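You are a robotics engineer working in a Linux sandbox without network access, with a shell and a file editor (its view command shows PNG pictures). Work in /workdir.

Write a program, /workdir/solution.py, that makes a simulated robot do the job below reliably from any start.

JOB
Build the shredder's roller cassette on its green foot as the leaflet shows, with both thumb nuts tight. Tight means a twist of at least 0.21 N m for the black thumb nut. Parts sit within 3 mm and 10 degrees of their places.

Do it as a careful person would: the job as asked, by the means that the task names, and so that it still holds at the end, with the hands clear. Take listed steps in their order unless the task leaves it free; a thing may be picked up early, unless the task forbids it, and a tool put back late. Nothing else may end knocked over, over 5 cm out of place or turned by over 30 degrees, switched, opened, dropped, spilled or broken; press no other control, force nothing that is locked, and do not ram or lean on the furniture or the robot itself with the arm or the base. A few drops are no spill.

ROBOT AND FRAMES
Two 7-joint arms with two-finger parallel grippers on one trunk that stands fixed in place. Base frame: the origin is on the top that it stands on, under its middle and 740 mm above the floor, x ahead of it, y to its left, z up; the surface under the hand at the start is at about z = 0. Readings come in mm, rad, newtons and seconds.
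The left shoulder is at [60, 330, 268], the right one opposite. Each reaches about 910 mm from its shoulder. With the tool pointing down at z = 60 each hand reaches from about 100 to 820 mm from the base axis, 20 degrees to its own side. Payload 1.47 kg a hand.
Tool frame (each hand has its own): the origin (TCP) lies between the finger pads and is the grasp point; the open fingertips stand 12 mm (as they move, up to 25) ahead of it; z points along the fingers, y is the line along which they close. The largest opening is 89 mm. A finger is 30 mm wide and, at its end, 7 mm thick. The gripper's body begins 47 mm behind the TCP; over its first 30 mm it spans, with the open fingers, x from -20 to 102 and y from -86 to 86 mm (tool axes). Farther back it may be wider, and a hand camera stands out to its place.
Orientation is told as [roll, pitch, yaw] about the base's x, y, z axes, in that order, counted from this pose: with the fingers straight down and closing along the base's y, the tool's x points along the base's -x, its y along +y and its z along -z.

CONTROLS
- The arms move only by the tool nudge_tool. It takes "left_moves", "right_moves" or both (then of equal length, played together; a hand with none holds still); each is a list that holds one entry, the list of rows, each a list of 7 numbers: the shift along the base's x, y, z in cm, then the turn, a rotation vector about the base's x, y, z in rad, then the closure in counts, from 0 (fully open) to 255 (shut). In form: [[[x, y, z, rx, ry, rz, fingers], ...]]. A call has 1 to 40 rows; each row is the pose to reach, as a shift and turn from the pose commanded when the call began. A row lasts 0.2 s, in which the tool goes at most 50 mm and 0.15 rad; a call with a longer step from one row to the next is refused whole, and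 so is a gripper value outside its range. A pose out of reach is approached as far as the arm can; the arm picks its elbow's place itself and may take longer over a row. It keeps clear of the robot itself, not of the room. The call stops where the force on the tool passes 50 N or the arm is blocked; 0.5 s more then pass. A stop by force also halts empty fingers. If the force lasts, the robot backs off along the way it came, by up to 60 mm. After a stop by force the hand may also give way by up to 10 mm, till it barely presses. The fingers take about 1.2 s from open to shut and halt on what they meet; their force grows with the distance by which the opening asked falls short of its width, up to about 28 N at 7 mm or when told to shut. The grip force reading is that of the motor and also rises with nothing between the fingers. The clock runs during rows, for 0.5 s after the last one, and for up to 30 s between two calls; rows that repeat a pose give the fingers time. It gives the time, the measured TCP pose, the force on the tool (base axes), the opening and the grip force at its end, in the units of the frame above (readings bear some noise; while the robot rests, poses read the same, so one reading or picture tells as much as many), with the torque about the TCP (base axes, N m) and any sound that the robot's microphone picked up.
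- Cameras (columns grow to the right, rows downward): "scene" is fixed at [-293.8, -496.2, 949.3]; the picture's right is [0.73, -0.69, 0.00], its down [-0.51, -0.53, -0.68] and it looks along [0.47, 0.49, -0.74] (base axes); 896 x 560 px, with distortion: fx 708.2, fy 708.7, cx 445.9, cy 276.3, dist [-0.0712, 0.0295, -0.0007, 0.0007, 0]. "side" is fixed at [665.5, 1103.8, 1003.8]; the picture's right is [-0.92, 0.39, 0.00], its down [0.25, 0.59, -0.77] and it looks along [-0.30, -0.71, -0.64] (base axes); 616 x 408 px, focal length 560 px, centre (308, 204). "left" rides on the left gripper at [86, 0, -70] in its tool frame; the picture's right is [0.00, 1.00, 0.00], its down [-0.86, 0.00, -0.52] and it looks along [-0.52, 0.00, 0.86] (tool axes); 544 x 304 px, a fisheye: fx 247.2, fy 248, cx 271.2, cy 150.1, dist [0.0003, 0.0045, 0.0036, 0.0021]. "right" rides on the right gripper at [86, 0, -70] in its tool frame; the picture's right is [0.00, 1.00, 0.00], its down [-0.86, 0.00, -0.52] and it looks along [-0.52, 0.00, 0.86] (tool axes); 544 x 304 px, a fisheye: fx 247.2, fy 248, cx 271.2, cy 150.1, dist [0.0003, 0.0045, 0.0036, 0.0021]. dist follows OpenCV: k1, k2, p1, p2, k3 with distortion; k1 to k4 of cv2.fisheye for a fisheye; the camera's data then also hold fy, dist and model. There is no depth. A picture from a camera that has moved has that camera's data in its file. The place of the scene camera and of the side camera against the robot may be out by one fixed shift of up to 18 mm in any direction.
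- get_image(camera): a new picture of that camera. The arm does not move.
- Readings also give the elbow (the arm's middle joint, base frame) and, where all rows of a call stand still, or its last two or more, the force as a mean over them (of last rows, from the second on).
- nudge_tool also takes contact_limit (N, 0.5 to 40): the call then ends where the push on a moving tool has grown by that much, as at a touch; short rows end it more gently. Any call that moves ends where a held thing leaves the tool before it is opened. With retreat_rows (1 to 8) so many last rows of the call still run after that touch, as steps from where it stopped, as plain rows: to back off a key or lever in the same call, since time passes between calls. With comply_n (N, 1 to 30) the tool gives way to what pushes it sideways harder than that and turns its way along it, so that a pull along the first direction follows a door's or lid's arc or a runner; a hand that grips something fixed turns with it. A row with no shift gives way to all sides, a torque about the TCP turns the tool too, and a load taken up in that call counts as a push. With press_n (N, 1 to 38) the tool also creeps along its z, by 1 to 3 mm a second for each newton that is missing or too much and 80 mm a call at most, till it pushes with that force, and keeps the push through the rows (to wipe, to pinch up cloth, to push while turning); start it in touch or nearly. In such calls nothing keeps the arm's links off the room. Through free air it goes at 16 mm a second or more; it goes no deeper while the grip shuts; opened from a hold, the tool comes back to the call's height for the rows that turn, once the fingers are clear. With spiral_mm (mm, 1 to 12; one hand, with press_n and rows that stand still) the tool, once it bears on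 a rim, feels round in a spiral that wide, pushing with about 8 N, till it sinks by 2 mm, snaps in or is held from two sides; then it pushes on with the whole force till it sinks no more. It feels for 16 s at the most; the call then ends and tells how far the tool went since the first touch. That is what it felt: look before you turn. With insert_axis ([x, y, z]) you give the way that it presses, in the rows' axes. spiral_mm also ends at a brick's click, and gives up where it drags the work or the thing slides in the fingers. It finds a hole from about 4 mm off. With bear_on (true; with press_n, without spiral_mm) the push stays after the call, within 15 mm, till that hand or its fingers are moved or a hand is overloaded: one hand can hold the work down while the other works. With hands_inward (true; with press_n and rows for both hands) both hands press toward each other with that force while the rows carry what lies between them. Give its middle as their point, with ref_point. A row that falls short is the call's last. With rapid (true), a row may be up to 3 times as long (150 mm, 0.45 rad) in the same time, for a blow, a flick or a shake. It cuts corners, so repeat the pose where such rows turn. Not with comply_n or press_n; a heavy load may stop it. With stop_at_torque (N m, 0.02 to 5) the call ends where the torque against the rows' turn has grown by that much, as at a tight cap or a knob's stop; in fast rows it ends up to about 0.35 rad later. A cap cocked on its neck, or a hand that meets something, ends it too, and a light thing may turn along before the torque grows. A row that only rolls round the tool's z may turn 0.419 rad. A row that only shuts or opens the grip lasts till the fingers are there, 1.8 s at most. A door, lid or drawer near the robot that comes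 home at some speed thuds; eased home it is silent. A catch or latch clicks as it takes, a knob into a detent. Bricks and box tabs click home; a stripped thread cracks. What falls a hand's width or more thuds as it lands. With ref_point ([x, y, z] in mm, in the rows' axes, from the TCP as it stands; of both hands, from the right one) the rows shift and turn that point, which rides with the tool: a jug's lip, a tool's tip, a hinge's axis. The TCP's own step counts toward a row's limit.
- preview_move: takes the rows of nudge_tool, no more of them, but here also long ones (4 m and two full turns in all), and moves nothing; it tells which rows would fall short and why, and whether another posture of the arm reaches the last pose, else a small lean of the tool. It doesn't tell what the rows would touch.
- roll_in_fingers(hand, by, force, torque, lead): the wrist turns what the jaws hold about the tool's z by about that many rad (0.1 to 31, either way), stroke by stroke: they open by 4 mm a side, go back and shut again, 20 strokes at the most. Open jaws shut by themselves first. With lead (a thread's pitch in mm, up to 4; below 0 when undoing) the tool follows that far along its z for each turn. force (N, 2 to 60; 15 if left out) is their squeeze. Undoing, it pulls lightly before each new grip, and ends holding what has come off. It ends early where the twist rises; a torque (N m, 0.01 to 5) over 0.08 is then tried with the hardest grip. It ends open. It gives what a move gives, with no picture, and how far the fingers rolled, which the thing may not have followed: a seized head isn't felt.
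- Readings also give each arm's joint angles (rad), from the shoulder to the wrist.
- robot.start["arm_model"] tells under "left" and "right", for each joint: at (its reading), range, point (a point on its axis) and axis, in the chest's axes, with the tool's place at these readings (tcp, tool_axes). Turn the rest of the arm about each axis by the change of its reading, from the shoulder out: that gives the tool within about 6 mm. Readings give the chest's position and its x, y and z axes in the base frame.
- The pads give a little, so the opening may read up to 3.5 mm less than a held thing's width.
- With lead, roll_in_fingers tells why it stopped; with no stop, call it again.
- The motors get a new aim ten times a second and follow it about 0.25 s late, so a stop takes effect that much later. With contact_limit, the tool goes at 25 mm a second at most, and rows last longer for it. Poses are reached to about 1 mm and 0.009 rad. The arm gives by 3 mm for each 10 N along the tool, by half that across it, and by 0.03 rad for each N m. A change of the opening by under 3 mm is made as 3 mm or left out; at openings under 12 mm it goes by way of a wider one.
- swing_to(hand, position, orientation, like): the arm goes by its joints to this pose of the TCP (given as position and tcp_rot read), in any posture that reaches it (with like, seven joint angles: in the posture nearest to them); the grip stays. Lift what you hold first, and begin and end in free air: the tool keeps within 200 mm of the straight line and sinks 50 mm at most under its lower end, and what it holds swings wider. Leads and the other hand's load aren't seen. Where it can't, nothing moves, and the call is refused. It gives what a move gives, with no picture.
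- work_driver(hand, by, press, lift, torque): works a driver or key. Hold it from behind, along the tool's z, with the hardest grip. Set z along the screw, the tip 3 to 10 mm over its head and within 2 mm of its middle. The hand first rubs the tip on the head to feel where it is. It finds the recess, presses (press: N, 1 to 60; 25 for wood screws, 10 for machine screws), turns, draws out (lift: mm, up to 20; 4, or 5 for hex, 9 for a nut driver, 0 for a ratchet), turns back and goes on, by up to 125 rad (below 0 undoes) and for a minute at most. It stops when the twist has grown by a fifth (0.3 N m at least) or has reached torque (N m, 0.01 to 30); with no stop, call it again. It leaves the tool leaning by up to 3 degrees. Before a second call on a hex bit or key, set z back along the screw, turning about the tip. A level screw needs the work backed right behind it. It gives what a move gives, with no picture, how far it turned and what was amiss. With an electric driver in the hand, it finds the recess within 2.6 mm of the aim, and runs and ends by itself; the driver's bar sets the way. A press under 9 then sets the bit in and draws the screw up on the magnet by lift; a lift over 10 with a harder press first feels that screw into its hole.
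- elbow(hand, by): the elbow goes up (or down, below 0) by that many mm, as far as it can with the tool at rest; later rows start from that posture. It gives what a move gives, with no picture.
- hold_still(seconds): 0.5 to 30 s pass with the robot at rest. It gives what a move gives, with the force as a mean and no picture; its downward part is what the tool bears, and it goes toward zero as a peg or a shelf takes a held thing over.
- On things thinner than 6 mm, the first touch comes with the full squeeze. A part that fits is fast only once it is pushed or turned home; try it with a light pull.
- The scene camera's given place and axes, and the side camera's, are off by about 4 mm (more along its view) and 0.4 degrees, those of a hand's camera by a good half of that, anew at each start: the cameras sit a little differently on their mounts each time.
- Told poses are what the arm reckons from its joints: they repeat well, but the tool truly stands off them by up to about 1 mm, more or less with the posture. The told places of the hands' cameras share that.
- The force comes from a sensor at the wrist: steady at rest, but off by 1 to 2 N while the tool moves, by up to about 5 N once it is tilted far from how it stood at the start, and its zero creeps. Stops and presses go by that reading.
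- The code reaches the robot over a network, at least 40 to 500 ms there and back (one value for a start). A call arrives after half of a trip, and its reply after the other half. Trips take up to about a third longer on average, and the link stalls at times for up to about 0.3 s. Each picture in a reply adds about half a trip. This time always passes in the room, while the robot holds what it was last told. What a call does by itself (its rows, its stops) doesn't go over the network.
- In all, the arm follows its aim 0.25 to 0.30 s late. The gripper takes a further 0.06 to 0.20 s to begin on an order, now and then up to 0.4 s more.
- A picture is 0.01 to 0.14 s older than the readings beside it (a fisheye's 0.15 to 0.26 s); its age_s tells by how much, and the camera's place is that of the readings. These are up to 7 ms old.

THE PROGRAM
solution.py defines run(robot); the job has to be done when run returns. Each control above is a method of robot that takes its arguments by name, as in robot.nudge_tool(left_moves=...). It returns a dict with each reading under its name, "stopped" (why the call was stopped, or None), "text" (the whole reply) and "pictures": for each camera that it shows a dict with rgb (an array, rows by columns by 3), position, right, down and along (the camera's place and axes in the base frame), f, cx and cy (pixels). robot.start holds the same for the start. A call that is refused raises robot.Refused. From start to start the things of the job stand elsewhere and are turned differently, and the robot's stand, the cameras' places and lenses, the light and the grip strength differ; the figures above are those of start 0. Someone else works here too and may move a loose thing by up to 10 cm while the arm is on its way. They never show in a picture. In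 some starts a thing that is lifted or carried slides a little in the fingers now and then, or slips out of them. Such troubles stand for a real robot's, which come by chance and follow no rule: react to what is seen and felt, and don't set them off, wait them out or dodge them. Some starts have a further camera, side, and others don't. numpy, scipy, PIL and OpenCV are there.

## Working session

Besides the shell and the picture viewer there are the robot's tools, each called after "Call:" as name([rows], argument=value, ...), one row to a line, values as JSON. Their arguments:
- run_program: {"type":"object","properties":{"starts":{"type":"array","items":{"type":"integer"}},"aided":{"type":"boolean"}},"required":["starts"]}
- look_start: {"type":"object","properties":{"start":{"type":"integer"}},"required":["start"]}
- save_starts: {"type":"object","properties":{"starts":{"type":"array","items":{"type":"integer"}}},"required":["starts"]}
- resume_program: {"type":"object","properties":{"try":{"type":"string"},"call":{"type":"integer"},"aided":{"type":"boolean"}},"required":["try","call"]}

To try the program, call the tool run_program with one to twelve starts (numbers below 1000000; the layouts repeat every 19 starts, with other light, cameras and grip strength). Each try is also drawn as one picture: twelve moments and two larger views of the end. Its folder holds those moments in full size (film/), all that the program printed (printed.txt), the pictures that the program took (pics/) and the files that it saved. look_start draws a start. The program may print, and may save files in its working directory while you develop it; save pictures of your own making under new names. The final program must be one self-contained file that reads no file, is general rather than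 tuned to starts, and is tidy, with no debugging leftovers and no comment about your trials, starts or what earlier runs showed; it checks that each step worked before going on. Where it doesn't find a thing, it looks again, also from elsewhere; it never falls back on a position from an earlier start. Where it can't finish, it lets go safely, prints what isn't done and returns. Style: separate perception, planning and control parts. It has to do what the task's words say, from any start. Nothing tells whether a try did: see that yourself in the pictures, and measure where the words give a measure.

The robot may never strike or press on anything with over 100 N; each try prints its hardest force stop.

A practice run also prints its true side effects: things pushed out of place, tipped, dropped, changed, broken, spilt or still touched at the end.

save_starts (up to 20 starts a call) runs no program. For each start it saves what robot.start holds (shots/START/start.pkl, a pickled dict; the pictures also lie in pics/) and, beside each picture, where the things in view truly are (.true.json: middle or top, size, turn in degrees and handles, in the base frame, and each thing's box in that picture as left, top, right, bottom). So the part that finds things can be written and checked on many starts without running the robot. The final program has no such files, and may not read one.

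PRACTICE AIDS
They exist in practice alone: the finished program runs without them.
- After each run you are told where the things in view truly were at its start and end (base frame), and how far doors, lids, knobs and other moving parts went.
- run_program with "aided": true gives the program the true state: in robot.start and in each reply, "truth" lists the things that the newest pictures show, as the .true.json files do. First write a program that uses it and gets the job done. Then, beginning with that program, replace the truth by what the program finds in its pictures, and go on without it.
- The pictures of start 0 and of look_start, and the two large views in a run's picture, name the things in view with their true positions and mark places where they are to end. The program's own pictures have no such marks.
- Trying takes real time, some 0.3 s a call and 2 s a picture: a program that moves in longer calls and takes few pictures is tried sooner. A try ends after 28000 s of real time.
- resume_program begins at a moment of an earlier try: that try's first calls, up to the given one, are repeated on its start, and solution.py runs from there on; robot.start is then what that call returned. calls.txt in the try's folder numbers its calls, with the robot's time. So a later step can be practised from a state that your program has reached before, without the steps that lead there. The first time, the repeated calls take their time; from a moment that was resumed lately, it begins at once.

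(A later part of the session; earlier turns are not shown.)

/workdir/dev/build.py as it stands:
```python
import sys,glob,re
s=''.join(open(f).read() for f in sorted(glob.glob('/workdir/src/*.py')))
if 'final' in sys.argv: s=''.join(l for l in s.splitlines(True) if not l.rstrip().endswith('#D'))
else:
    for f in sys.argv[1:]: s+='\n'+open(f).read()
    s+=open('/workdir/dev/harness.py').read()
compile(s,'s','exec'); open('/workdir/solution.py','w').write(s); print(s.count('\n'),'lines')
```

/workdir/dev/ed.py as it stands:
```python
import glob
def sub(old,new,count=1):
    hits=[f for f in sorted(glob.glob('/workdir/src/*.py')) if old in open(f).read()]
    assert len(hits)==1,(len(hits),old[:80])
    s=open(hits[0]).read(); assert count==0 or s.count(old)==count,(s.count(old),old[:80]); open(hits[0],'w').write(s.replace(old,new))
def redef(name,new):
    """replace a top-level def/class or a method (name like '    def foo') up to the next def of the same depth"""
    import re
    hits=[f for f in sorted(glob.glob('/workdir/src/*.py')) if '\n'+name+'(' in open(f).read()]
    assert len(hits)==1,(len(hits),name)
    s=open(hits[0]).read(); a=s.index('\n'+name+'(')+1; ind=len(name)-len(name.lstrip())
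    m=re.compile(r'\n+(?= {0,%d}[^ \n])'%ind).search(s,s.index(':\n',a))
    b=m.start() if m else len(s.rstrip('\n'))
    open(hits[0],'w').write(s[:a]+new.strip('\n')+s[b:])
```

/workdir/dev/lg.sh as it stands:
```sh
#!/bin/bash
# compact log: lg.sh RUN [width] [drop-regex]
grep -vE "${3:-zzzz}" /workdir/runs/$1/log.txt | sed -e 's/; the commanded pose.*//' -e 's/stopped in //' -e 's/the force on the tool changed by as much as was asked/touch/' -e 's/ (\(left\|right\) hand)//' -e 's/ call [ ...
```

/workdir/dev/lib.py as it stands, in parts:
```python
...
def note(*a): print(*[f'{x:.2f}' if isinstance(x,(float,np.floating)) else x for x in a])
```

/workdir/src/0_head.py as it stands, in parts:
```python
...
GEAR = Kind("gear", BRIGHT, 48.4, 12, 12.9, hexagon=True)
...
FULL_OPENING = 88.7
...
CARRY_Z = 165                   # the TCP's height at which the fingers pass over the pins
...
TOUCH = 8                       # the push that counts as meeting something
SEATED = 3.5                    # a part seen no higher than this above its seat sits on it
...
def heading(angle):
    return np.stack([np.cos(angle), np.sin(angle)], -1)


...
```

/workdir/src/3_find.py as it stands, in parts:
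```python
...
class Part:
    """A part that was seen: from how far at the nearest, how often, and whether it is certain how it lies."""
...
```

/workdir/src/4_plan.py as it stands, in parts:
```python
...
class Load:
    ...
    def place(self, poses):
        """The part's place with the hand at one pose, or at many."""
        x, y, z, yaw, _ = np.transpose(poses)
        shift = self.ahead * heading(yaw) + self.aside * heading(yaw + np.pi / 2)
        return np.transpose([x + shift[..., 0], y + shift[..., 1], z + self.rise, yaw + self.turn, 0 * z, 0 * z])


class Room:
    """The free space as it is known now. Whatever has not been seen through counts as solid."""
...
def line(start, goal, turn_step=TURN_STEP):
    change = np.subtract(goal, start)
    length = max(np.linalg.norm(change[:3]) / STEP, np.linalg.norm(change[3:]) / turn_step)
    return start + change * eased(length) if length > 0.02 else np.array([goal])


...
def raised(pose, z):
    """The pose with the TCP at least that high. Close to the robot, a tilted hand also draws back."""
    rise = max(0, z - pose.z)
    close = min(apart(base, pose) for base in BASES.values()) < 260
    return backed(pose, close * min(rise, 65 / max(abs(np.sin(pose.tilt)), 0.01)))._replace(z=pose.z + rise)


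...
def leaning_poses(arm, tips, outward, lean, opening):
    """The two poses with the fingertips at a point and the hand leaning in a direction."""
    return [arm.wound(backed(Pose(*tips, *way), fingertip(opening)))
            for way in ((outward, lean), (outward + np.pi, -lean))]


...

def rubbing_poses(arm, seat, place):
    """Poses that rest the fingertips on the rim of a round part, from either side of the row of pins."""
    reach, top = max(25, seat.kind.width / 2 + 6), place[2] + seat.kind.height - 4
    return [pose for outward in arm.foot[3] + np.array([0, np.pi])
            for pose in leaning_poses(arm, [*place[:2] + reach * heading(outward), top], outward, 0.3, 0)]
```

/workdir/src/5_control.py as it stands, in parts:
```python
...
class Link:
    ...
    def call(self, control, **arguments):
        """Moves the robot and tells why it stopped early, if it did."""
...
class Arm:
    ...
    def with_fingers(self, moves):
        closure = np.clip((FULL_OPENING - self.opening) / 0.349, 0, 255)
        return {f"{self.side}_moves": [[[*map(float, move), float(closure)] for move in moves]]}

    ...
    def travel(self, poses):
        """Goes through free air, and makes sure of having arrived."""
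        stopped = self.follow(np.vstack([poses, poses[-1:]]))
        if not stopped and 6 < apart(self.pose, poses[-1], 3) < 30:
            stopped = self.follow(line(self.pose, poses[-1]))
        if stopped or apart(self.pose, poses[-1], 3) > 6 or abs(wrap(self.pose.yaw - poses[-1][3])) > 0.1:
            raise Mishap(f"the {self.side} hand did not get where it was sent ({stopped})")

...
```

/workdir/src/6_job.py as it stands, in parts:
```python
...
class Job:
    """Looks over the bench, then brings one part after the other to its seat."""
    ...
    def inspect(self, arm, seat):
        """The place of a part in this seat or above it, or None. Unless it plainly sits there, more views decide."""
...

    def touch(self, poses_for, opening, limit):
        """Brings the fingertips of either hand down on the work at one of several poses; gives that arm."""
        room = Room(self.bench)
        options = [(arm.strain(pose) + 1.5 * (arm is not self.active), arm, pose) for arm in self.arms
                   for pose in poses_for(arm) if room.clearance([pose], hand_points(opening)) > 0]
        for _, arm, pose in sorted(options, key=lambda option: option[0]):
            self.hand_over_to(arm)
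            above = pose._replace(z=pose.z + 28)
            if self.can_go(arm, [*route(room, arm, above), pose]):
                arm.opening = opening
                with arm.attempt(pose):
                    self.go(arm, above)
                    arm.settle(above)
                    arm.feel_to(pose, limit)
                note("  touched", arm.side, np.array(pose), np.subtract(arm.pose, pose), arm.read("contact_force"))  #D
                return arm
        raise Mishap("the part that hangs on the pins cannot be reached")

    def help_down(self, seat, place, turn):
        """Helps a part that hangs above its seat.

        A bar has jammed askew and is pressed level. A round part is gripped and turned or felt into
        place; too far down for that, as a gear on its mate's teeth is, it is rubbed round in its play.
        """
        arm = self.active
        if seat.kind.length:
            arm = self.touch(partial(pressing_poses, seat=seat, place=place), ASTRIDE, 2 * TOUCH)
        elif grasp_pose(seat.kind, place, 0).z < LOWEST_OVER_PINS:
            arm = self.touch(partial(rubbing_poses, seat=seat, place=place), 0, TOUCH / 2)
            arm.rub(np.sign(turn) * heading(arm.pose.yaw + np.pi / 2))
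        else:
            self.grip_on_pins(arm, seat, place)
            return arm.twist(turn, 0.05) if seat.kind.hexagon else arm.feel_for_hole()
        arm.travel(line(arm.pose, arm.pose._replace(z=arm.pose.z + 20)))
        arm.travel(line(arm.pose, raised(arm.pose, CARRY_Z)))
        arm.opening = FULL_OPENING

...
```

Call:
run_program(starts=[7,9,11,2,4,14], aided=true)

```text
start 7: the program ran to its end; ended at 471 s after 280 calls; force stops 0; side effects: none; picture: runs/035_start7/film.png
truly, at the start (base frame, mm): cream gear middle [447.0, 406.0, 6.0], turned 132.0 degrees; cream gear middle [652.0, 267.0, 6.0], turned 133.0 degrees; black gear cover middle [11.0, 174.0, 4.0], turned 141.0 degrees; ribbed steel ring middle [488.0, 582.0, 6.0], turned 61.0 degrees; blue spacer middle [56.0, -101.0, 6.0], turned -13.0 degrees; ribbed steel ring middle [312.0, 534.0, 6.0], turned -35.0 degrees; blue spacer middle [218.0, 295.0, 6.0], turned 121.0 degrees; ribbed steel ring middle [610.0, 395.0, 6.0], turned 94.0 degrees; blue spacer middle [158.0, 166.0, 6.0], turned -92.0 degrees; ribbed steel ring middle [642.0, 553.0, 6.0], turned -98.0 degrees; blue spacer middle [200.0, 119.0, 6.0], turned -63.0 degrees; ribbed steel ring middle [283.0, 351.0, 6.0], turned 160.0 degrees; blue spacer middle [131.0, -2.0, 6.0], turned 134.0 degrees; green end plate middle [240.0, -176.0, 5.0], turned -44.0 degrees; bronze bush middle [559.0, 442.0, 9.0], turned 121.0 degrees; bronze bush middle [371.0, 387.0, 9.0], turned 166.0 degrees
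truly, at the end (base frame, mm): cream gear middle [355.0, 242.0, 24.0], turned 42.0 degrees; cream gear middle [324.0, 211.0, 24.0], turned 60.0 degrees; black gear cover middle [11.0, 174.0, 4.0], turned 141.0 degrees; ribbed steel ring middle [488.0, 582.0, 6.0], turned 61.0 degrees; blue spacer middle [56.0, -101.0, 6.0], turned -13.0 degrees; ribbed steel ring middle [312.0, 534.0, 6.0], turned -35.0 degrees; blue spacer middle [218.0, 295.0, 6.0], turned 121.0 degrees; ribbed steel ring middle [610.0, 395.0, 6.0], turned 94.0 degrees; blue spacer middle [158.0, 166.0, 6.0], turned -92.0 degrees; ribbed steel ring middle [642.0, 553.0, 6.0], turned -98.0 degrees; blue spacer middle [200.0, 119.0, 6.0], turned -63.0 degrees; ribbed steel ring middle [283.0, 351.0, 6.0], turned 160.0 degrees; blue spacer middle [131.0, -2.0, 6.0], turned 134.0 degrees; green end plate middle [240.0, -176.0, 5.0], turned -44.0 degrees; bronze bush middle [559.0, 442.0, 9.0], turned 121.0 degrees; bronze bush middle [371.0, 387.0, 9.0], turned 166.0 degrees
Trying again, as the fingers missed the gear.
Trying again, as there is no way for the gear.
The cassette is built and both thumb nuts are tight.
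sim 471 s, real 352 s, cpu 32 s, 280 calls, 69 pics

start 9: the program ran to its end; ended at 188 s after 106 calls; force stops 0; side effects: none; picture: runs/035_start9/film.png
truly, at the start (base frame, mm): cream gear middle [424.0, 57.0, 6.0], turned 40.0 degrees; cream gear middle [408.0, 169.0, 6.0], turned -82.0 degrees; black gear cover middle [247.0, -298.0, 4.0], turned -46.0 degrees; ribbed steel ring middle [187.0, 122.0, 6.0], turned 114.0 degrees; blue spacer middle [424.0, -42.0, 6.0], turned -99.0 degrees; ribbed steel ring middle [406.0, 434.0, 6.0], turned 98.0 degrees; blue spacer middle [447.0, -373.0, 6.0], turned 28.0 degrees; ribbed steel ring middle [488.0, 145.0, 6.0], turned -109.0 degrees; blue spacer middle [185.0, -161.0, 6.0], turned -123.0 degrees; ribbed steel ring middle [199.0, 293.0, 6.0], turned 37.0 degrees; blue spacer middle [488.0, -43.0, 6.0], turned -7.0 degrees; ribbed steel ring middle [501.0, 311.0, 6.0], turned 29.0 degrees; blue spacer middle [390.0, -350.0, 6.0], turned 134.0 degrees; green end plate middle [565.0, -227.0, 5.0], turned -55.0 degrees; bronze bush middle [345.0, 269.0, 9.0], turned -175.0 degrees; bronze bush middle [227.0, 218.0, 9.0], turned -38.0 degrees
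truly, at the end (base frame, mm): cream gear middle [330.0, 72.0, 24.0], turned 89.0 degrees; cream gear middle [330.0, 28.0, 24.0], turned -140.0 degrees; black gear cover middle [247.0, -298.0, 4.0], turned -46.0 degrees; ribbed steel ring middle [187.0, 122.0, 6.0], turned 114.0 degrees; blue spacer middle [424.0, -42.0, 6.0], turned -99.0 degrees; ribbed steel ring middle [406.0, 434.0, 6.0], turned 98.0 degrees; blue spacer middle [447.0, -373.0, 6.0], turned 28.0 degrees; ribbed steel ring middle [488.0, 145.0, 6.0], turned -109.0 degrees; blue spacer middle [185.0, -161.0, 6.0], turned -123.0 degrees; ribbed steel ring middle [199.0, 293.0, 6.0], turned 37.0 degrees; blue spacer middle [488.0, -43.0, 6.0], turned -7.0 degrees; ribbed steel ring middle [501.0, 311.0, 6.0], turned 29.0 degrees; blue spacer middle [390.0, -350.0, 6.0], turned 134.0 degrees; green end plate middle [565.0, -227.0, 5.0], turned -55.0 degrees; bronze bush middle [345.0, 269.0, 9.0], turned -175.0 degrees; bronze bush middle [227.0, 218.0, 9.0], turned -38.0 degrees
The cassette is built and both thumb nuts are tight.
sim 188 s, real 152 s, cpu 21 s, 106 calls, 30 pics

start 11: the program ran to its end; ended at 197 s after 110 calls; force stops 0; side effects: none; picture: runs/035_start11/film.png
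truly, at the start (base frame, mm): cream gear middle [271.0, -39.0, 6.0], turned 114.0 degrees; cream gear middle [135.0, -163.0, 6.0], turned 34.0 degrees; black gear cover middle [175.0, -514.0, 4.0], turned 28.0 degrees; ribbed steel ring middle [139.0, -5.0, 6.0], turned 100.0 degrees; blue spacer middle [487.0, -200.0, 6.0], turned -95.0 degrees; ribbed steel ring middle [456.0, -347.0, 6.0], turned -172.0 degrees; blue spacer middle [179.0, -267.0, 6.0], turned 87.0 degrees; ribbed steel ring middle [235.0, 66.0, 6.0], turned 78.0 degrees; blue spacer middle [336.0, -616.0, 6.0], turned -77.0 degrees; ribbed steel ring middle [367.0, 69.0, 6.0], turned -13.0 degrees; blue spacer middle [280.0, -678.0, 6.0], turned 103.0 degrees; ribbed steel ring middle [612.0, 40.0, 6.0], turned -172.0 degrees; blue spacer middle [167.0, -347.0, 6.0], turned 34.0 degrees; green end plate middle [459.0, -592.0, 5.0], turned -108.0 degrees; bronze bush middle [334.0, -505.0, 9.0], turned -150.0 degrees; bronze bush middle [442.0, -38.0, 9.0], turned 74.0 degrees
truly, at the end (base frame, mm): cream gear middle [330.0, -228.0, 24.0], turned 89.0 degrees; cream gear middle [330.0, -272.0, 24.0], turned 40.0 degrees; black gear cover middle [175.0, -514.0, 4.0], turned 28.0 degrees; ribbed steel ring middle [139.0, -5.0, 6.0], turned 100.0 degrees; blue spacer middle [487.0, -200.0, 6.0], turned -95.0 degrees; ribbed steel ring middle [456.0, -347.0, 6.0], turned -172.0 degrees; blue spacer middle [179.0, -267.0, 6.0], turned 87.0 degrees; ribbed steel ring middle [235.0, 66.0, 6.0], turned 78.0 degrees; blue spacer middle [336.0, -616.0, 6.0], turned -77.0 degrees; ribbed steel ring middle [367.0, 69.0, 6.0], turned -13.0 degrees; blue spacer middle [280.0, -678.0, 6.0], turned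 103.0 degrees; ribbed steel ring middle [612.0, 40.0, 6.0], turned -172.0 degrees; blue spacer middle [167.0, -347.0, 6.0], turned 34.0 degrees; green end plate middle [459.0, -592.0, 5.0], turned -108.0 degrees; bronze bush middle [334.0, -505.0, 9.0], turned -150.0 degrees; bronze bush middle [442.0, -38.0, 9.0], turned 74.0 degrees
The cassette is built and both thumb nuts are tight.
sim 197 s, real 156 s, cpu 20 s, 110 calls, 29 pics

start 2: the program ran to its end; ended at 204 s after 113 calls; force stops 0; side effects: none; picture: runs/035_start2/film.png
truly, at the start (base frame, mm): cream gear middle [215.0, 315.0, 6.0], turned 169.0 degrees; cream gear middle [192.0, 532.0, 6.0], turned -143.0 degrees; black gear cover middle [120.0, -93.0, 4.0], turned -91.0 degrees; ribbed steel ring middle [104.0, 484.0, 6.0], turned 30.0 degrees; blue spacer middle [228.0, -161.0, 6.0], turned -35.0 degrees; ribbed steel ring middle [348.0, 302.0, 6.0], turned 157.0 degrees; blue spacer middle [399.0, 64.0, 6.0], turned 70.0 degrees; ribbed steel ring middle [401.0, 499.0, 6.0], turned -55.0 degrees; blue spacer middle [233.0, -352.0, 6.0], turned 145.0 degrees; ribbed steel ring middle [394.0, 412.0, 6.0], turned 90.0 degrees; blue spacer middle [276.0, -106.0, 6.0], turned 168.0 degrees; ribbed steel ring middle [197.0, 161.0, 6.0], turned 45.0 degrees; blue spacer middle [510.0, -163.0, 6.0], turned -90.0 degrees; green end plate middle [377.0, -162.0, 5.0], turned -87.0 degrees; bronze bush middle [248.0, -19.0, 9.0], turned 105.0 degrees; bronze bush middle [203.0, -13.0, 9.0], turned 71.0 degrees
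truly, at the end (base frame, mm): cream gear middle [280.0, 78.0, 24.0], turned 160.0 degrees; cream gear middle [280.0, 122.0, 24.0], turned 149.0 degrees; black gear cover middle [120.0, -93.0, 4.0], turned -91.0 degrees; ribbed steel ring middle [104.0, 484.0, 6.0], turned 30.0 degrees; blue spacer middle [228.0, -161.0, 6.0], turned -35.0 degrees; ribbed steel ring middle [348.0, 302.0, 6.0], turned 157.0 degrees; blue spacer middle [399.0, 64.0, 6.0], turned 70.0 degrees; ribbed steel ring middle [401.0, 499.0, 6.0], turned -55.0 degrees; blue spacer middle [233.0, -352.0, 6.0], turned 145.0 degrees; ribbed steel ring middle [394.0, 412.0, 6.0], turned 90.0 degrees; blue spacer middle [276.0, -106.0, 6.0], turned 168.0 degrees; ribbed steel ring middle [197.0, 161.0, 6.0], turned 45.0 degrees; blue spacer middle [510.0, -163.0, 6.0], turned -90.0 degrees; green end plate middle [377.0, -162.0, 5.0], turned -87.0 degrees; bronze bush middle [248.0, -19.0, 9.0], turned 105.0 degrees; bronze bush middle [203.0, -13.0, 9.0], turned 71.0 degrees
The cassette is built and both thumb nuts are tight.
sim 204 s, real 163 s, cpu 20 s, 113 calls, 30 pics

start 4: the program ran to its end; ended at 299 s after 159 calls; force stops 0; side effects: none; picture: runs/035_start4/film.png
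truly, at the start (base frame, mm): cream gear middle [239.0, 254.0, 6.0], turned 128.0 degrees; cream gear middle [146.0, 211.0, 6.0], turned -18.0 degrees; black gear cover middle [193.0, -205.0, 4.0], turned -40.0 degrees; ribbed steel ring middle [167.0, 348.0, 6.0], turned -150.0 degrees; blue spacer middle [213.0, -400.0, 6.0], turned 78.0 degrees; ribbed steel ring middle [363.0, 214.0, 6.0], turned 33.0 degrees; blue spacer middle [477.0, 78.0, 6.0], turned 20.0 degrees; ribbed steel ring middle [224.0, 442.0, 6.0], turned -21.0 degrees; blue spacer middle [461.0, -121.0, 6.0], turned 178.0 degrees; ribbed steel ring middle [490.0, 375.0, 6.0], turned -95.0 degrees; blue spacer middle [213.0, -55.0, 6.0], turned 1.0 degrees; ribbed steel ring middle [481.0, 235.0, 6.0], turned -19.0 degrees; blue spacer middle [450.0, -255.0, 6.0], turned 43.0 degrees; green end plate middle [613.0, -162.0, 5.0], turned 127.0 degrees; bronze bush middle [423.0, 46.0, 9.0], turned -90.0 degrees; bronze bush middle [237.0, 69.0, 9.0], turned 101.0 degrees
truly, at the end (base frame, mm): cream gear middle [330.0, 72.0, 24.0], turned 150.0 degrees; cream gear middle [330.0, 28.0, 24.0], turned 39.0 degrees; black gear cover middle [193.0, -205.0, 4.0], turned -40.0 degrees; ribbed steel ring middle [167.0, 348.0, 6.0], turned -150.0 degrees; blue spacer middle [213.0, -400.0, 6.0], turned 78.0 degrees; ribbed steel ring middle [363.0, 214.0, 6.0], turned 33.0 degrees; blue spacer middle [477.0, 78.0, 6.0], turned 20.0 degrees; ribbed steel ring middle [224.0, 442.0, 6.0], turned -21.0 degrees; blue spacer middle [461.0, -121.0, 6.0], turned 178.0 degrees; ribbed steel ring middle [490.0, 375.0, 6.0], turned -95.0 degrees; blue spacer middle [213.0, -55.0, 6.0], turned 1.0 degrees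; ribbed steel ring middle [481.0, 235.0, 6.0], turned -19.0 degrees; blue spacer middle [450.0, -255.0, 6.0], turned 43.0 degrees; green end plate middle [613.0, -162.0, 5.0], turned 127.0 degrees; bronze bush middle [423.0, 46.0, 9.0], turned -90.0 degrees; bronze bush middle [237.0, 69.0, 9.0], turned 101.0 degrees
Trying again, as the fingers missed the gear.
The cassette is built and both thumb nuts are tight.
sim 299 s, real 226 s, cpu 25 s, 159 calls, 39 pics

start 14: the program ran to its end; ended at 192 s after 116 calls; force stops 0; side effects: none; picture: runs/035_start14/film.png
truly, at the start (base frame, mm): cream gear middle [135.0, 202.0, 6.0], turned -95.0 degrees; cream gear middle [369.0, 450.0, 6.0], turned -138.0 degrees; black gear cover middle [313.0, -76.0, 4.0], turned -79.0 degrees; ribbed steel ring middle [483.0, 284.0, 6.0], turned -80.0 degrees; blue spacer middle [110.0, 38.0, 6.0], turned -177.0 degrees; ribbed steel ring middle [315.0, 325.0, 6.0], turned 44.0 degrees; blue spacer middle [167.0, 93.0, 6.0], turned 24.0 degrees; ribbed steel ring middle [252.0, 419.0, 6.0], turned 160.0 degrees; blue spacer middle [358.0, -296.0, 6.0], turned -88.0 degrees; ribbed steel ring middle [475.0, 550.0, 6.0], turned -144.0 degrees; blue spacer middle [134.0, -146.0, 6.0], turned 4.0 degrees; ribbed steel ring middle [484.0, 463.0, 6.0], turned -3.0 degrees; blue spacer middle [229.0, -246.0, 6.0], turned -173.0 degrees; green end plate middle [561.0, -140.0, 5.0], turned 24.0 degrees; bronze bush middle [249.0, 151.0, 9.0], turned 146.0 degrees; bronze bush middle [498.0, 375.0, 9.0], turned -12.0 degrees
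truly, at the end (base frame, mm): cream gear middle [330.0, 128.0, 24.0], turned -138.0 degrees; cream gear middle [330.0, 172.0, 24.0], turned 150.0 degrees; black gear cover middle [313.0, -76.0, 4.0], turned -79.0 degrees; ribbed steel ring middle [483.0, 284.0, 6.0], turned -80.0 degrees; blue spacer middle [110.0, 38.0, 6.0], turned -177.0 degrees; ribbed steel ring middle [315.0, 325.0, 6.0], turned 44.0 degrees; blue spacer middle [167.0, 93.0, 6.0], turned 24.0 degrees; ribbed steel ring middle [252.0, 419.0, 6.0], turned 160.0 degrees; blue spacer middle [358.0, -296.0, 6.0], turned -88.0 degrees; ribbed steel ring middle [475.0, 550.0, 6.0], turned -144.0 degrees; blue spacer middle [134.0, -146.0, 6.0], turned 4.0 degrees; ribbed steel ring middle [484.0, 463.0, 6.0], turned -3.0 degrees; blue spacer middle [229.0, -246.0, 6.0], turned -173.0 degrees; green end plate middle [561.0, -140.0, 5.0], turned 24.0 degrees; bronze bush middle [249.0, 151.0, 9.0], turned 146.0 degrees; bronze bush middle [498.0, 375.0, 9.0], turned -12.0 degrees
The cassette is built and both thumb nuts are tight.
sim 192 s, real 156 s, cpu 21 s, 116 calls, 30 pics
```

```bash
cd /workdir; bash dev/lg.sh 035_start7 1500 "parked|pic |preview" | tail -n +2; echo; bash dev/lg.sh 035_start4 900 "parked|pic |preview" | tail -n +2; for s in 9 11 2 14; do grep -E "HANGS|OFFSET" runs/035_start$s/log.txt; done; grep -c preview runs/035_start7/log.txt; grep preview runs/035_start7/log.txt | cut -c1-200 | tail -18 | awk 'NR%4==1'
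```

```text
STEP gear 22 18 90.30| truth gear [447.0, 406.0, 6.0] 132.00 0 tcp [447.2 406. 85.9]| closer [446.72 407.7 0 0.21 0 0] [446.72 407.7 24.29 2.65 0] 64 2.04| grip 48.0 22.3 [-0.02 -0.7 0.11 0 0]| carry 26 56.40| truth gear [355.0, 241.0, 139.0] 47.00 0 tcp [355.6 242.8 157.1]| in hand [0.7 0.61 0.64 0.56 0.53] [-0.33 -0.23 -0.31 0.02 -0.09]| lowered 52.59 [0.2 0.1 0.3 0 -0.01]| truth gear [355.0, 242.0, 24.0] 42.00 0 tcp [355.4 242.7 174.9]| on pins 1 0.71 1.00 [-0.29 -0.33 -3.28] 0.04
STEP gear -22 18 129.40| truth gear [652.0, 267.0, 6.0] 133.00 0 tcp [654.1 267.9 86.7]| closer [652.67 269.22 0 0.23 0 0] [652.67 269.22 24.29 1.98 0] 64 3.00| grip 39.2 0.3 [0.43 -0.12 1.41 0 0.01]|PRINT Trying again, as the fingers missed the gear.
STEP gear -22 18 146.10| stray gear [735.86 246.45 16.68] 0.62/0/0 0.56/13/179 0.54/10/25 0.54/11/27 0.53/11/28| level? [0.7 0.97]| STRAY gear [736.03 246.61 0 0.2 0 0]| truth gear [735.0, 244.0, 6.0] 132.00 0 tcp [736.2 246.4 86.]| closer [736.2 246.78 0 0.21 0 0] [736.2 246.78 24.29 1.6 0] 64 5.67| grip 48.0 24.5 [0.2 0.62 0.71 -0.01 0.01]|PRINT Trying again, as there is no way for the gear.
STEP gear -22 18 188.70| carry 17 57.00| stop 117 row 10: touch| truth gear [456.0, 434.0, 6.0] 153.00 0 tcp [456.9 435.4 174.8]| truth gear [456.0, 434.0, 6.0] 153.00 0 tcp [456.2 436.2 175.4]| truth gear [456.0, 434.0, 6.0] 153.00 0 tcp [455.5 436.3 174.9]| truth gear [456.0, 434.0, 6.0] 153.00 0 tcp [456.5 435.7 175.]| stray gear [456.01 435.96 16.32] 0.58/0/0 0.52/9/21 0.52/9/21 0.51/11/27 0.51/14/174| level? [0.7 0.99]| STRAY gear [456.24 435.78 0 -0.46 0 0]| truth gear [456.0, 434.0, 6.0] 153.00 0 tcp [455.8 436.5 86.2]| closer [456.61 435.67 0 -0.46 0 0] [456.61 435.67 24.29 1.98 0] 64 1.93| grip 48.0 22.4 [0.09 -0.67 -0.09 -0.01 0]| carry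 28 56.20| truth gear [323.0, 211.0, 139.0] 57.00 0 tcp [323.3 211.6 156.7]| in hand [0.78 0.66 0.67 0.59 0.58] [0.31 -0.21 0.28 -0.25 0.22]| lowered 54.18 [0.7 -0.4 1.1 0 0]| truth gear [324.0, 211.0, 35.0] 55.00 4 tcp [325.2 211.1 175.4]| on pins 1 0.98 1.00 [-0.38 0.31 10.04] 0.16| truth gear [324.0, 211.0, 35.0] 55.00 4 tcp [324.7 211.5 175.]| truth gear [324.0, 211.0, 35.0] 55.00 4 tcp [324.2 211.3 174.9]| truth gear [324.0, 211.0, 35.0] 55.00 4 tcp [324.4 211.3 174.8]| truth gear [324.0, 211.0, 35.0] 55.00 4 tcp [325. 211.9 175.6]| on pins 5 0.96 1.00 [-0.42 0.39 10.69] 0.67|HANGS 10.69| stop 169 row 8: touch| touched left [350.45 185.41 59.84 2.36 -0.3] [0.15 -0.51 1.96 0 0] [-0.1 0.3 1.3]| rubbed [349.2 182.9 61.4 2.36 -0.3] [2. 0.1 3.4]| truth gear [324.0, 211.0, 35.0] 55.00 4 tcp [324.7 210.7 175.1]| on pins 1 0.97 1.00 [-0.

STEP gear 22 18 119.80| truth gear [239.0, 254.0, 6.0] 128.00 0 tcp [248.4 252.5 86.8]| closer [239.28 253.79 0 0.14 0 0] [236.31 254.42 27.01 2.93 -0.22] 64 8.58| grip 47.9 22.8 [0.09 0.08 -0.21 0 0]| carry 12 58.80| stop 79 row 10: touch| truth gear [386.0, 418.0, 6.0] 166.00 0 tcp [386.8 418.8 85.6]| closer [386.55 418.05 0 -0.24 0 0] [386.55 418.05 24.29 2.2 0] 64 1.51| grip 47.9 27.8 [0.35 0.15 -0.29 0 0]| carry 22 56.00| truth gear [330.0, 72.0, 139.0] 148.00 0 tcp [329.6 72.1 156.9]| in hand [0.76 0.68 0.68 0.6 0.6] [-0.18 -0.48 -0.23 0.11 0.31]| lowered 52.47 [0 0.6 -0.3 0 0.01]| truth gear [330.0, 72.0, 24.0] 150.00 0 tcp [329.9 72. 174.9]| on pins 1 1.00 0.94 [-0.19 0.33 -0.24] -0.04
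STEP gear -22 18 186.90| closer [146.47 210.92 0 -0.31 0 0] [147.38 209.47 28.51 2.13 -0.44] 64 9.59| grip 47.9 22.6 [-0.08 0.13 -0.21 0.01 0]| carry 20 60.30| stop 109 row 10: touch| truth gear [382.0, 416.0, 6.0] 51.00 0 tcp [382.7 417.2 86.3]| closer [382.18 416.5 0 -0.15 0 0] [382.18 416.5 24.29 2.29 0] 64 1.50| grip 39.3 0.0 [-0.18 -0.9 0.51 0 0]|PRINT Trying again, as the fingers missed the gear.
STEP gear -22 18 221.70| truth gear [437.0, 465.0, 6.0] 49.00 0 tcp [438.2 464.7 175.7]| truth gear [437.0, 465.0, 6.0] 49.00 0 tcp [438.2 464.4 174.6]| truth gear [437.0, 465.0, 6.0] 49.00 0 tcp [438.4 464.1 174.5]| truth gear [437.0, 465.0, 6.0] 49.00 0 tcp [438.3 464.3 175.4]| stray gear [437.58 465.45 15.74] 0.56/0/0 0.52/12/180 0.51/7/17 0.51/8/20 0.50/10/26| level? [0.7 0.97]| STRAY gear [436.87 465.32 0 -0.19 0 0]| truth gear [437.0, 465.0, 6.0] 49.00 0 tcp [436.6 465.2 86.2]| closer [437.43 465.45 0 -0.19 0 0] [437.43 465.45 24.29 1.9 0] 64 1.52| grip 47.9 27.4 [0.37 -0.15 0.31 0 -0.01]| carry 27 56.60| truth gear [330.0, 29.0, 145.0] 38.00 0 tcp [329.7 28.3 157.7]| in hand [0.2 0.63 0.43 0.55 0.55] [0.21 -1.08 6.19 -0.22 0.45]| lowered 58.99 [-0.1 -0.1 0.4 0 0]| truth gear [330.0, 28.0, 24.0] 39.00 0 tcp [329.8 28.5 175.2]| on pins 1 1.00 0.97 [-0.48 -0.27 -0.49] -0.03|PRINT The
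OFFSET -0.04
OFFSET 0.04
OFFSET -0.04
OFFSET 0.04
8
    preview left hand would fall short: row 5, 6 (row 5: the arm is stretched; short by 36.0 mm and 0.0 rad; another posture of the arm reaches the last pose)
    preview left hand would fall short: row 5, 6 (row 5: the arm is stretched; short by 36.0 mm and 0.0 rad; another posture of the arm reaches the last pose)
```

```bash
cd /workdir && bash dev/lg.sh 035_start7 6000 "parked|pic |preview" | tail -n 1 | cut -c1150- | sed 's/| truth gear [^|]*tcp \[[^]]*\]|\( truth gear [^|]*|\)*/|T|/g' | cut -c1-2500; grep -E "truth" runs/035_start7/log.txt | tail -22 | awk '{print $4,$5,$6,$7,$8}' | uniq -c
```

```text
.0, 211.0, 35.0] 55.00 4 tcp [325. 211.9 175.6]| on pins 5 0.96 1.00 [-0.42 0.39 10.69] 0.67|HANGS 10.69| stop 169 row 8: touch| touched left [350.45 185.41 59.84 2.36 -0.3] [0.15 -0.51 1.96 0 0] [-0.1 0.3 1.3]| rubbed [349.2 182.9 61.4 2.36 -0.3] [2. 0.1 3.4]|T| on pins 1 0.97 1.00 [-0.21 0.19 11.37] 0.11|T| on pins 5 0.93 0.99 [-0.16 0.16 10.93] 0.49|HANGS 10.93| stop 189 row 9: touch| touched left [350.71 185.18 60.08 2.36 -0.3] [-0.31 0.22 1.72 0 0] [0.2 -0.2 1.]| rubbed [352.3 187. 61.5 2.36 -0.3] [-0.3 -1.9 4.1]|T| on pins 1 0.92 1.00 [-0.24 -0.33 11.54] 0.06|T| on pins 5 0.95 0.99 [-0.09 0.07 11.08] 0.50|HANGS 11.08| stop 210 row 8: touch| touched left [350.78 185.1 60.23 2.36 -0.3] [0.22 0.2 1.27 -0.01 0] [0.2 -0.1 1.1]| rubbed [348.8 182.9 61.4 2.35 -0.3] [1.1 -0.2 3.4]|T| on pins 1 0.95 0.97 [-0.18 0.16 10.23] 0.10|T| on pins 5 0.93 0.98 [-0.21 0.01 10.85] 0.52|HANGS 10.85| stop 230 row 8: touch| touched left [350.67 185.04 60 2.36 -0.3] [-0.07 -0.14 0.9 0 0] [-0.2 -0.1 1.6]| rubbed [352.7 186.2 60.6 2.36 -0.3] [-1.1 -2.6 4.]|T| on pins 1 0.97 0.97 [-0.26 -0.05 11.47] 0.11|T| on pins 5 0.91 0.99 [-0.17 0.07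 10.81] 0.54|HANGS 10.81| stop 250 row 9: touch| touched left [350.71 185.09 59.96 2.36 -0.3] [0.39 0.01 1.24 0 0] [-0.7 -0.2 1.5]| rubbed [349.3 183.2 60.6 2.36 -0.3] [1.6 0.4 4.9]|T| on pins 1 0.95 1.00 [-0.27 -0.38 10.79] 0.12|T| on pins 5 0.94 0.99 [-0.11 0.13 10.46] 0.62|HANGS 10.46| stop 271 row 9: touch| touched left [350.76 185.15 59.61 2.36 -0.3] [0.54 0.35 1.39 0 -0.01] [-0.3 0 2.]| rubbed [351.6 189.5 52. 2.36 -0.3] [-1.2 -2. 4.3]|T| on pins 1 0.96 1.00 [0.01 0.06 0.75] -0.07|PRINT The cassette is built and both thumb nuts are tight.|PRINT sim 471 s, real 352 s, cpu 32 s, 280 calls, 69 pics|
     16 [324.0, 211.0, 35.0] 55.00 4
      5 [324.0, 211.0, 35.0] 54.00 4
      1 [324.0, 211.0, 24.0] 60.00 0
```

```bash
cd /workdir/dev && cat > e43.py <<'E'
from ed import *
redef('def rubbing_poses','''
def rubbing_poses(arm, part):
    """Poses that rest the fingertips on the rim of a round part, from either side of the row of pins."""
    reach, top = max(25, part.kind.width / 2 + 6), part.place[2] + part.kind.height - 4
    return [pose for outward in arm.foot[3] + np.array([0, np.pi])
            for pose in leaning_poses(arm, [*part.place[:2] + reach * heading(outward), top], outward, 0.3, 0)]
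''')
sub('''    def touch(self, poses_for, opening, limit):
        """Brings the fingertips of either hand down on the work at one of several poses; gives that arm."""
        room = Room(self.bench)
''','''    def touch(self, poses_for, opening, limit, part=None):
        """Brings the fingertips of either hand down on the work at one of several poses; gives that arm."""
        room = Room(self.bench, without=part)
''')
sub('''        A bar has jammed askew and is pressed level. A round part is gripped and turned or felt into
        place; too far down for that, as a gear on its mate's teeth is, it is rubbed round in its play.
''','''        A bar has jammed askew and is pressed level. A round part is gripped and turned or felt into
        place; too far down for that, it is rubbed. A gear on its mate's teeth drops when the mate is.
''')
sub('''            arm = self.touch(partial(rubbing_poses, seat=seat, place=place), 0, TOUCH / 2)
''','''            on_mate = seat.kind is GEAR and self.bench.built and abs(place[2] - seat.z - GEAR.height) < SEATED
            part = self.bench.built[0] if on_mate and abs(turn) < 0.7 else Part(seat.kind, place)
            arm = self.touch(partial(rubbing_poses, part=part), 0, TOUCH / 2, part)
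''')
E
python3 e43.py && cat > x_gears.py <<'E'
_leaflet = leaflet
def leaflet(): return _leaflet()[:2]
_fill = Job.fill
def _f(self, seat):
    _fill(self, seat)
    if len(self.bench.built) == 1:
        part = self.bench.built[0]; s = 1 if int(self.link.reading['time'] * 10) % 2 else -1
        arm = self.touch(partial(rubbing_poses, part=part), 0, TOUCH / 2, part)
        d = s * heading(arm.pose.yaw + np.pi / 2)
        self.link.call("nudge_tool", **arm.with_fingers([(*k * d, 0, 0, 0, 0) for k in np.linspace(0, 0.4, 8)]), press_n=4)
        arm.travel(line(arm.pose, arm.pose._replace(z=arm.pose.z + 20))); arm.travel(line(arm.pose, raised(arm.pose, CARRY_Z))); arm.opening = FULL_OPENING
        note('FORCED', s); self.inspect(arm, seat)
Job.fill = _f
E
cd .. && python3 dev/build.py dev/x_gears.py
```

```text
1841 lines
```

Call:
run_program(starts=[9,11,2,14,3,12], aided=true)

```text
start 9: the program ran to its end; ended at 208 s after 115 calls; force stops 0; side effects: none; picture: runs/036_start9/film.png
truly, at the start (base frame, mm): cream gear middle [424.0, 57.0, 6.0], turned 40.0 degrees; cream gear middle [408.0, 169.0, 6.0], turned -82.0 degrees; black gear cover middle [247.0, -298.0, 4.0], turned -46.0 degrees; ribbed steel ring middle [187.0, 122.0, 6.0], turned 114.0 degrees; blue spacer middle [424.0, -42.0, 6.0], turned -99.0 degrees; ribbed steel ring middle [406.0, 434.0, 6.0], turned 98.0 degrees; blue spacer middle [447.0, -373.0, 6.0], turned 28.0 degrees; ribbed steel ring middle [488.0, 145.0, 6.0], turned -109.0 degrees; blue spacer middle [185.0, -161.0, 6.0], turned -123.0 degrees; ribbed steel ring middle [199.0, 293.0, 6.0], turned 37.0 degrees; blue spacer middle [488.0, -43.0, 6.0], turned -7.0 degrees; ribbed steel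 ring middle [501.0, 311.0, 6.0], turned 29.0 degrees; blue spacer middle [390.0, -350.0, 6.0], turned 134.0 degrees; green end plate middle [565.0, -227.0, 5.0], turned -55.0 degrees; bronze bush middle [345.0, 269.0, 9.0], turned -175.0 degrees; bronze bush middle [227.0, 218.0, 9.0], turned -38.0 degrees
truly, at the end (base frame, mm): cream gear middle [330.0, 72.0, 24.0], turned 91.0 degrees; cream gear middle [330.0, 28.0, 24.0], turned 159.0 degrees; black gear cover middle [247.0, -298.0, 4.0], turned -46.0 degrees; ribbed steel ring middle [187.0, 122.0, 6.0], turned 114.0 degrees; blue spacer middle [424.0, -42.0, 6.0], turned -99.0 degrees; ribbed steel ring middle [406.0, 434.0, 6.0], turned 98.0 degrees; blue spacer middle [447.0, -373.0, 6.0], turned 28.0 degrees; ribbed steel ring middle [488.0, 145.0, 6.0], turned -109.0 degrees; blue spacer middle [185.0, -161.0, 6.0], turned -123.0 degrees; ribbed steel ring middle [199.0, 293.0, 6.0], turned 37.0 degrees; blue spacer middle [488.0, -43.0, 6.0], turned -7.0 degrees; ribbed steel ring middle [501.0, 311.0, 6.0], turned 29.0 degrees; blue spacer middle [390.0, -350.0, 6.0], turned 134.0 degrees; green end plate middle [565.0, -227.0, 5.0], turned -55.0 degrees; bronze bush middle [345.0, 269.0, 9.0], turned -175.0 degrees; bronze bush middle [227.0, 218.0, 9.0], turned -38.0 degrees
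The cassette is built and both thumb nuts are tight.
sim 208 s, real 153 s, cpu 21 s, 115 calls, 31 pics

start 11: the program ran to its end; ended at 290 s after 163 calls; force stops 0; side effects: none; picture: runs/036_start11/film.png
truly, at the start (base frame, mm): cream gear middle [271.0, -39.0, 6.0], turned 114.0 degrees; cream gear middle [135.0, -163.0, 6.0], turned 34.0 degrees; black gear cover middle [175.0, -514.0, 4.0], turned 28.0 degrees; ribbed steel ring middle [139.0, -5.0, 6.0], turned 100.0 degrees; blue spacer middle [487.0, -200.0, 6.0], turned -95.0 degrees; ribbed steel ring middle [456.0, -347.0, 6.0], turned -172.0 degrees; blue spacer middle [179.0, -267.0, 6.0], turned 87.0 degrees; ribbed steel ring middle [235.0, 66.0, 6.0], turned 78.0 degrees; blue spacer middle [336.0, -616.0, 6.0], turned -77.0 degrees; ribbed steel ring middle [367.0, 69.0, 6.0], turned -13.0 degrees; blue spacer middle [280.0, -678.0, 6.0], turned 103.0 degrees; ribbed steel ring middle [612.0, 40.0, 6.0], turned -172.0 degrees; blue spacer middle [167.0, -347.0, 6.0], turned 34.0 degrees; green end plate middle [459.0, -592.0, 5.0], turned -108.0 degrees; bronze bush middle [334.0, -505.0, 9.0], turned -150.0 degrees; bronze bush middle [442.0, -38.0, 9.0], turned 74.0 degrees
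truly, at the end (base frame, mm): cream gear middle [330.0, -228.0, 24.0], turned 95.0 degrees; cream gear middle [330.0, -272.0, 24.0], turned 38.0 degrees; black gear cover middle [175.0, -514.0, 4.0], turned 28.0 degrees; ribbed steel ring middle [139.0, -5.0, 6.0], turned 100.0 degrees; blue spacer middle [487.0, -200.0, 6.0], turned -95.0 degrees; ribbed steel ring middle [456.0, -347.0, 6.0], turned -172.0 degrees; blue spacer middle [179.0, -267.0, 6.0], turned 87.0 degrees; ribbed steel ring middle [235.0, 66.0, 6.0], turned 78.0 degrees; blue spacer middle [336.0, -616.0, 6.0], turned -77.0 degrees; ribbed steel ring middle [367.0, 69.0, 6.0], turned -13.0 degrees; blue spacer middle [280.0, -678.0, 6.0], turned 103.0 degrees; ribbed steel ring middle [612.0, 40.0, 6.0], turned -172.0 degrees; blue spacer middle [167.0, -347.0, 6.0], turned 34.0 degrees; green end plate middle [459.0, -592.0, 5.0], turned -108.0 degrees; bronze bush middle [334.0, -505.0, 9.0], turned -150.0 degrees; bronze bush middle [442.0, -38.0, 9.0], turned 74.0 degrees
The cassette is built and both thumb nuts are tight.
sim 290 s, real 200 s, cpu 21 s, 163 calls, 40 pics

start 2: the program ran to its end; ended at 228 s after 122 calls; force stops 0; side effects: none; picture: runs/036_start2/film.png
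truly, at the start (base frame, mm): cream gear middle [215.0, 315.0, 6.0], turned 169.0 degrees; cream gear middle [192.0, 532.0, 6.0], turned -143.0 degrees; black gear cover middle [120.0, -93.0, 4.0], turned -91.0 degrees; ribbed steel ring middle [104.0, 484.0, 6.0], turned 30.0 degrees; blue spacer middle [228.0, -161.0, 6.0], turned -35.0 degrees; ribbed steel ring middle [348.0, 302.0, 6.0], turned 157.0 degrees; blue spacer middle [399.0, 64.0, 6.0], turned 70.0 degrees; ribbed steel ring middle [401.0, 499.0, 6.0], turned -55.0 degrees; blue spacer middle [233.0, -352.0, 6.0], turned 145.0 degrees; ribbed steel ring middle [394.0, 412.0, 6.0], turned 90.0 degrees; blue spacer middle [276.0, -106.0, 6.0], turned 168.0 degrees; ribbed steel ring middle [197.0, 161.0, 6.0], turned 45.0 degrees; blue spacer middle [510.0, -163.0, 6.0], turned -90.0 degrees; green end plate middle [377.0, -162.0, 5.0], turned -87.0 degrees; bronze bush middle [248.0, -19.0, 9.0], turned 105.0 degrees; bronze bush middle [203.0, -13.0, 9.0], turned 71.0 degrees
truly, at the end (base frame, mm): cream gear middle [280.0, 78.0, 24.0], turned 160.0 degrees; cream gear middle [280.0, 122.0, 24.0], turned 150.0 degrees; black gear cover middle [120.0, -93.0, 4.0], turned -91.0 degrees; ribbed steel ring middle [104.0, 484.0, 6.0], turned 30.0 degrees; blue spacer middle [228.0, -161.0, 6.0], turned -35.0 degrees; ribbed steel ring middle [348.0, 302.0, 6.0], turned 157.0 degrees; blue spacer middle [399.0, 64.0, 6.0], turned 70.0 degrees; ribbed steel ring middle [401.0, 499.0, 6.0], turned -55.0 degrees; blue spacer middle [233.0, -352.0, 6.0], turned 145.0 degrees; ribbed steel ring middle [394.0, 412.0, 6.0], turned 90.0 degrees; blue spacer middle [276.0, -106.0, 6.0], turned 168.0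 degrees; ribbed steel ring middle [197.0, 161.0, 6.0], turned 45.0 degrees; blue spacer middle [510.0, -163.0, 6.0], turned -90.0 degrees; green end plate middle [377.0, -162.0, 5.0], turned -87.0 degrees; bronze bush middle [248.0, -19.0, 9.0], turned 105.0 degrees; bronze bush middle [203.0, -13.0, 9.0], turned 71.0 degrees
The cassette is built and both thumb nuts are tight.
sim 228 s, real 160 s, cpu 19 s, 122 calls, 31 pics

start 14: the program ran to its end; ended at 203 s after 120 calls; force stops 0; side effects: none; picture: runs/036_start14/film.png
truly, at the start (base frame, mm): cream gear middle [135.0, 202.0, 6.0], turned -95.0 degrees; cream gear middle [369.0, 450.0, 6.0], turned -138.0 degrees; black gear cover middle [313.0, -76.0, 4.0], turned -79.0 degrees; ribbed steel ring middle [483.0, 284.0, 6.0], turned -80.0 degrees; blue spacer middle [110.0, 38.0, 6.0], turned -177.0 degrees; ribbed steel ring middle [315.0, 325.0, 6.0], turned 44.0 degrees; blue spacer middle [167.0, 93.0, 6.0], turned 24.0 degrees; ribbed steel ring middle [252.0, 419.0, 6.0], turned 160.0 degrees; blue spacer middle [358.0, -296.0, 6.0], turned -88.0 degrees; ribbed steel ring middle [475.0, 550.0, 6.0], turned -144.0 degrees; blue spacer middle [134.0, -146.0, 6.0], turned 4.0 degrees; ribbed steel ring middle [484.0, 463.0, 6.0], turned -3.0 degrees; blue spacer middle [229.0, -246.0, 6.0], turned -173.0 degrees; green end plate middle [561.0, -140.0, 5.0], turned 24.0 degrees; bronze bush middle [249.0, 151.0, 9.0], turned 146.0 degrees; bronze bush middle [498.0, 375.0, 9.0], turned -12.0 degrees
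truly, at the end (base frame, mm): cream gear middle [330.0, 128.0, 24.0], turned -140.0 degrees; cream gear middle [330.0, 172.0, 24.0], turned 149.0 degrees; black gear cover middle [313.0, -76.0, 4.0], turned -79.0 degrees; ribbed steel ring middle [483.0, 284.0, 6.0], turned -80.0 degrees; blue spacer middle [110.0, 38.0, 6.0], turned -177.0 degrees; ribbed steel ring middle [315.0, 325.0, 6.0], turned 44.0 degrees; blue spacer middle [167.0, 93.0, 6.0], turned 24.0 degrees; ribbed steel ring middle [252.0, 419.0, 6.0], turned 160.0 degrees; blue spacer middle [358.0, -296.0, 6.0], turned -88.0 degrees; ribbed steel ring middle [475.0, 550.0, 6.0], turned -144.0 degrees; blue spacer middle [134.0, -146.0, 6.0], turned 4.0 degrees; ribbed steel ring middle [484.0, 463.0, 6.0], turned -3.0 degrees; blue spacer middle [229.0, -246.0, 6.0], turned -173.0 degrees; green end plate middle [561.0, -140.0, 5.0], turned 24.0 degrees; bronze bush middle [249.0, 151.0, 9.0], turned 146.0 degrees; bronze bush middle [498.0, 375.0, 9.0], turned -12.0 degrees
The cassette is built and both thumb nuts are tight.
sim 203 s, real 147 s, cpu 20 s, 120 calls, 31 pics

start 3: the program ran to its end; ended at 238 s after 136 calls; force stops 0; side effects: none; picture: runs/036_start3/film.png
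truly, at the start (base frame, mm): cream gear middle [241.0, 199.0, 6.0], turned -145.0 degrees; cream gear middle [296.0, 406.0, 6.0], turned 98.0 degrees; black gear cover middle [359.0, -282.0, 4.0], turned -101.0 degrees; ribbed steel ring middle [286.0, 486.0, 6.0], turned -93.0 degrees; blue spacer middle [102.0, -208.0, 6.0], turned 49.0 degrees; ribbed steel ring middle [418.0, 227.0, 6.0], turned 43.0 degrees; blue spacer middle [162.0, -107.0, 6.0], turned 89.0 degrees; ribbed steel ring middle [99.0, 193.0, 6.0], turned -136.0 degrees; blue spacer middle [391.0, -133.0, 6.0], turned 28.0 degrees; ribbed steel ring middle [448.0, 396.0, 6.0], turned -78.0 degrees; blue spacer middle [163.0, 42.0, 6.0], turned -80.0 degrees; ribbed steel ring middle [607.0, 295.0, 6.0], turned -102.0 degrees; blue spacer middle [425.0, -18.0, 6.0], turned -156.0 degrees; green end plate middle [511.0, -323.0, 5.0], turned -96.0 degrees; bronze bush middle [192.0, 303.0, 9.0], turned 106.0 degrees; bronze bush middle [478.0, 19.0, 9.0], turned -37.0 degrees
truly, at the end (base frame, mm): cream gear middle [330.0, 28.0, 24.0], turned -143.0 degrees; cream gear middle [330.0, 72.0, 24.0], turned 91.0 degrees; black gear cover middle [359.0, -282.0, 4.0], turned -101.0 degrees; ribbed steel ring middle [286.0, 486.0, 6.0], turned -93.0 degrees; blue spacer middle [102.0, -208.0, 6.0], turned 49.0 degrees; ribbed steel ring middle [418.0, 227.0, 6.0], turned 43.0 degrees; blue spacer middle [162.0, -107.0, 6.0], turned 89.0 degrees; ribbed steel ring middle [99.0, 193.0, 6.0], turned -136.0 degrees; blue spacer middle [391.0, -133.0, 6.0], turned 28.0 degrees; ribbed steel ring middle [448.0, 396.0, 6.0], turned -78.0 degrees; blue spacer middle [163.0, 42.0, 6.0], turned -80.0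 degrees; ribbed steel ring middle [607.0, 295.0, 6.0], turned -102.0 degrees; blue spacer middle [425.0, -18.0, 6.0], turned -156.0 degrees; green end plate middle [511.0, -323.0, 5.0], turned -96.0 degrees; bronze bush middle [192.0, 303.0, 9.0], turned 106.0 degrees; bronze bush middle [478.0, 19.0, 9.0], turned -37.0 degrees
The cassette is built and both thumb nuts are tight.
sim 238 s, real 169 s, cpu 20 s, 136 calls, 36 pics

start 12: the program ran to its end; ended at 535 s after 310 calls; force stops 0; side effects: none; picture: runs/036_start12/film.png
truly, at the start (base frame, mm): cream gear middle [498.0, 121.0, 6.0], turned -84.0 degrees; cream gear middle [251.0, 391.0, 6.0], turned 151.0 degrees; black gear cover middle [137.0, -132.0, 4.0], turned -103.0 degrees; ribbed steel ring middle [404.0, 423.0, 6.0], turned -82.0 degrees; blue spacer middle [227.0, -1.0, 6.0], turned 167.0 degrees; ribbed steel ring middle [94.0, 228.0, 6.0], turned 54.0 degrees; blue spacer middle [261.0, -257.0, 6.0], turned -159.0 degrees; ribbed steel ring middle [556.0, 410.0, 6.0], turned -81.0 degrees; blue spacer middle [368.0, -384.0, 6.0], turned -158.0 degrees; ribbed steel ring middle [234.0, 247.0, 6.0], turned 104.0 degrees; blue spacer middle [288.0, -314.0, 6.0], turned 138.0 degrees; ribbed steel ring middle [417.0, 270.0, 6.0], turned 125.0 degrees; blue spacer middle [401.0, -216.0, 6.0], turned 63.0 degrees; green end plate middle [457.0, -83.0, 5.0], turned 61.0 degrees; bronze bush middle [422.0, 102.0, 9.0], turned 30.0 degrees; bronze bush middle [302.0, -111.0, 9.0], turned 90.0 degrees
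truly, at the end (base frame, mm): cream gear middle [330.0, 72.0, 24.0], turned -27.0 degrees; cream gear middle [330.0, 28.0, 24.0], turned 100.0 degrees; black gear cover middle [137.0, -132.0, 4.0], turned -103.0 degrees; ribbed steel ring middle [404.0, 423.0, 6.0], turned -82.0 degrees; blue spacer middle [227.0, -1.0, 6.0], turned 167.0 degrees; ribbed steel ring middle [94.0, 228.0, 6.0], turned 54.0 degrees; blue spacer middle [261.0, -257.0, 6.0], turned -159.0 degrees; ribbed steel ring middle [556.0, 410.0, 6.0], turned -81.0 degrees; blue spacer middle [368.0, -384.0, 6.0], turned -158.0 degrees; ribbed steel ring middle [234.0, 247.0, 6.0], turned 104.0 degrees; blue spacer middle [288.0, -314.0, 6.0], turned 138.0 degrees; ribbed steel ring middle [417.0, 270.0, 6.0], turned 125.0 degrees; blue spacer middle [401.0, -216.0, 6.0], turned 63.0 degrees; green end plate middle [457.0, -83.0, 5.0], turned 61.0 degrees; bronze bush middle [422.0, 102.0, 9.0], turned 30.0 degrees; bronze bush middle [302.0, -111.0, 9.0], turned 90.0 degrees
Trying again, as the gear does not go down to its seat.
The cassette is built and both thumb nuts are tight.
sim 535 s, real 359 s, cpu 30 s, 310 calls, 77 pics
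```

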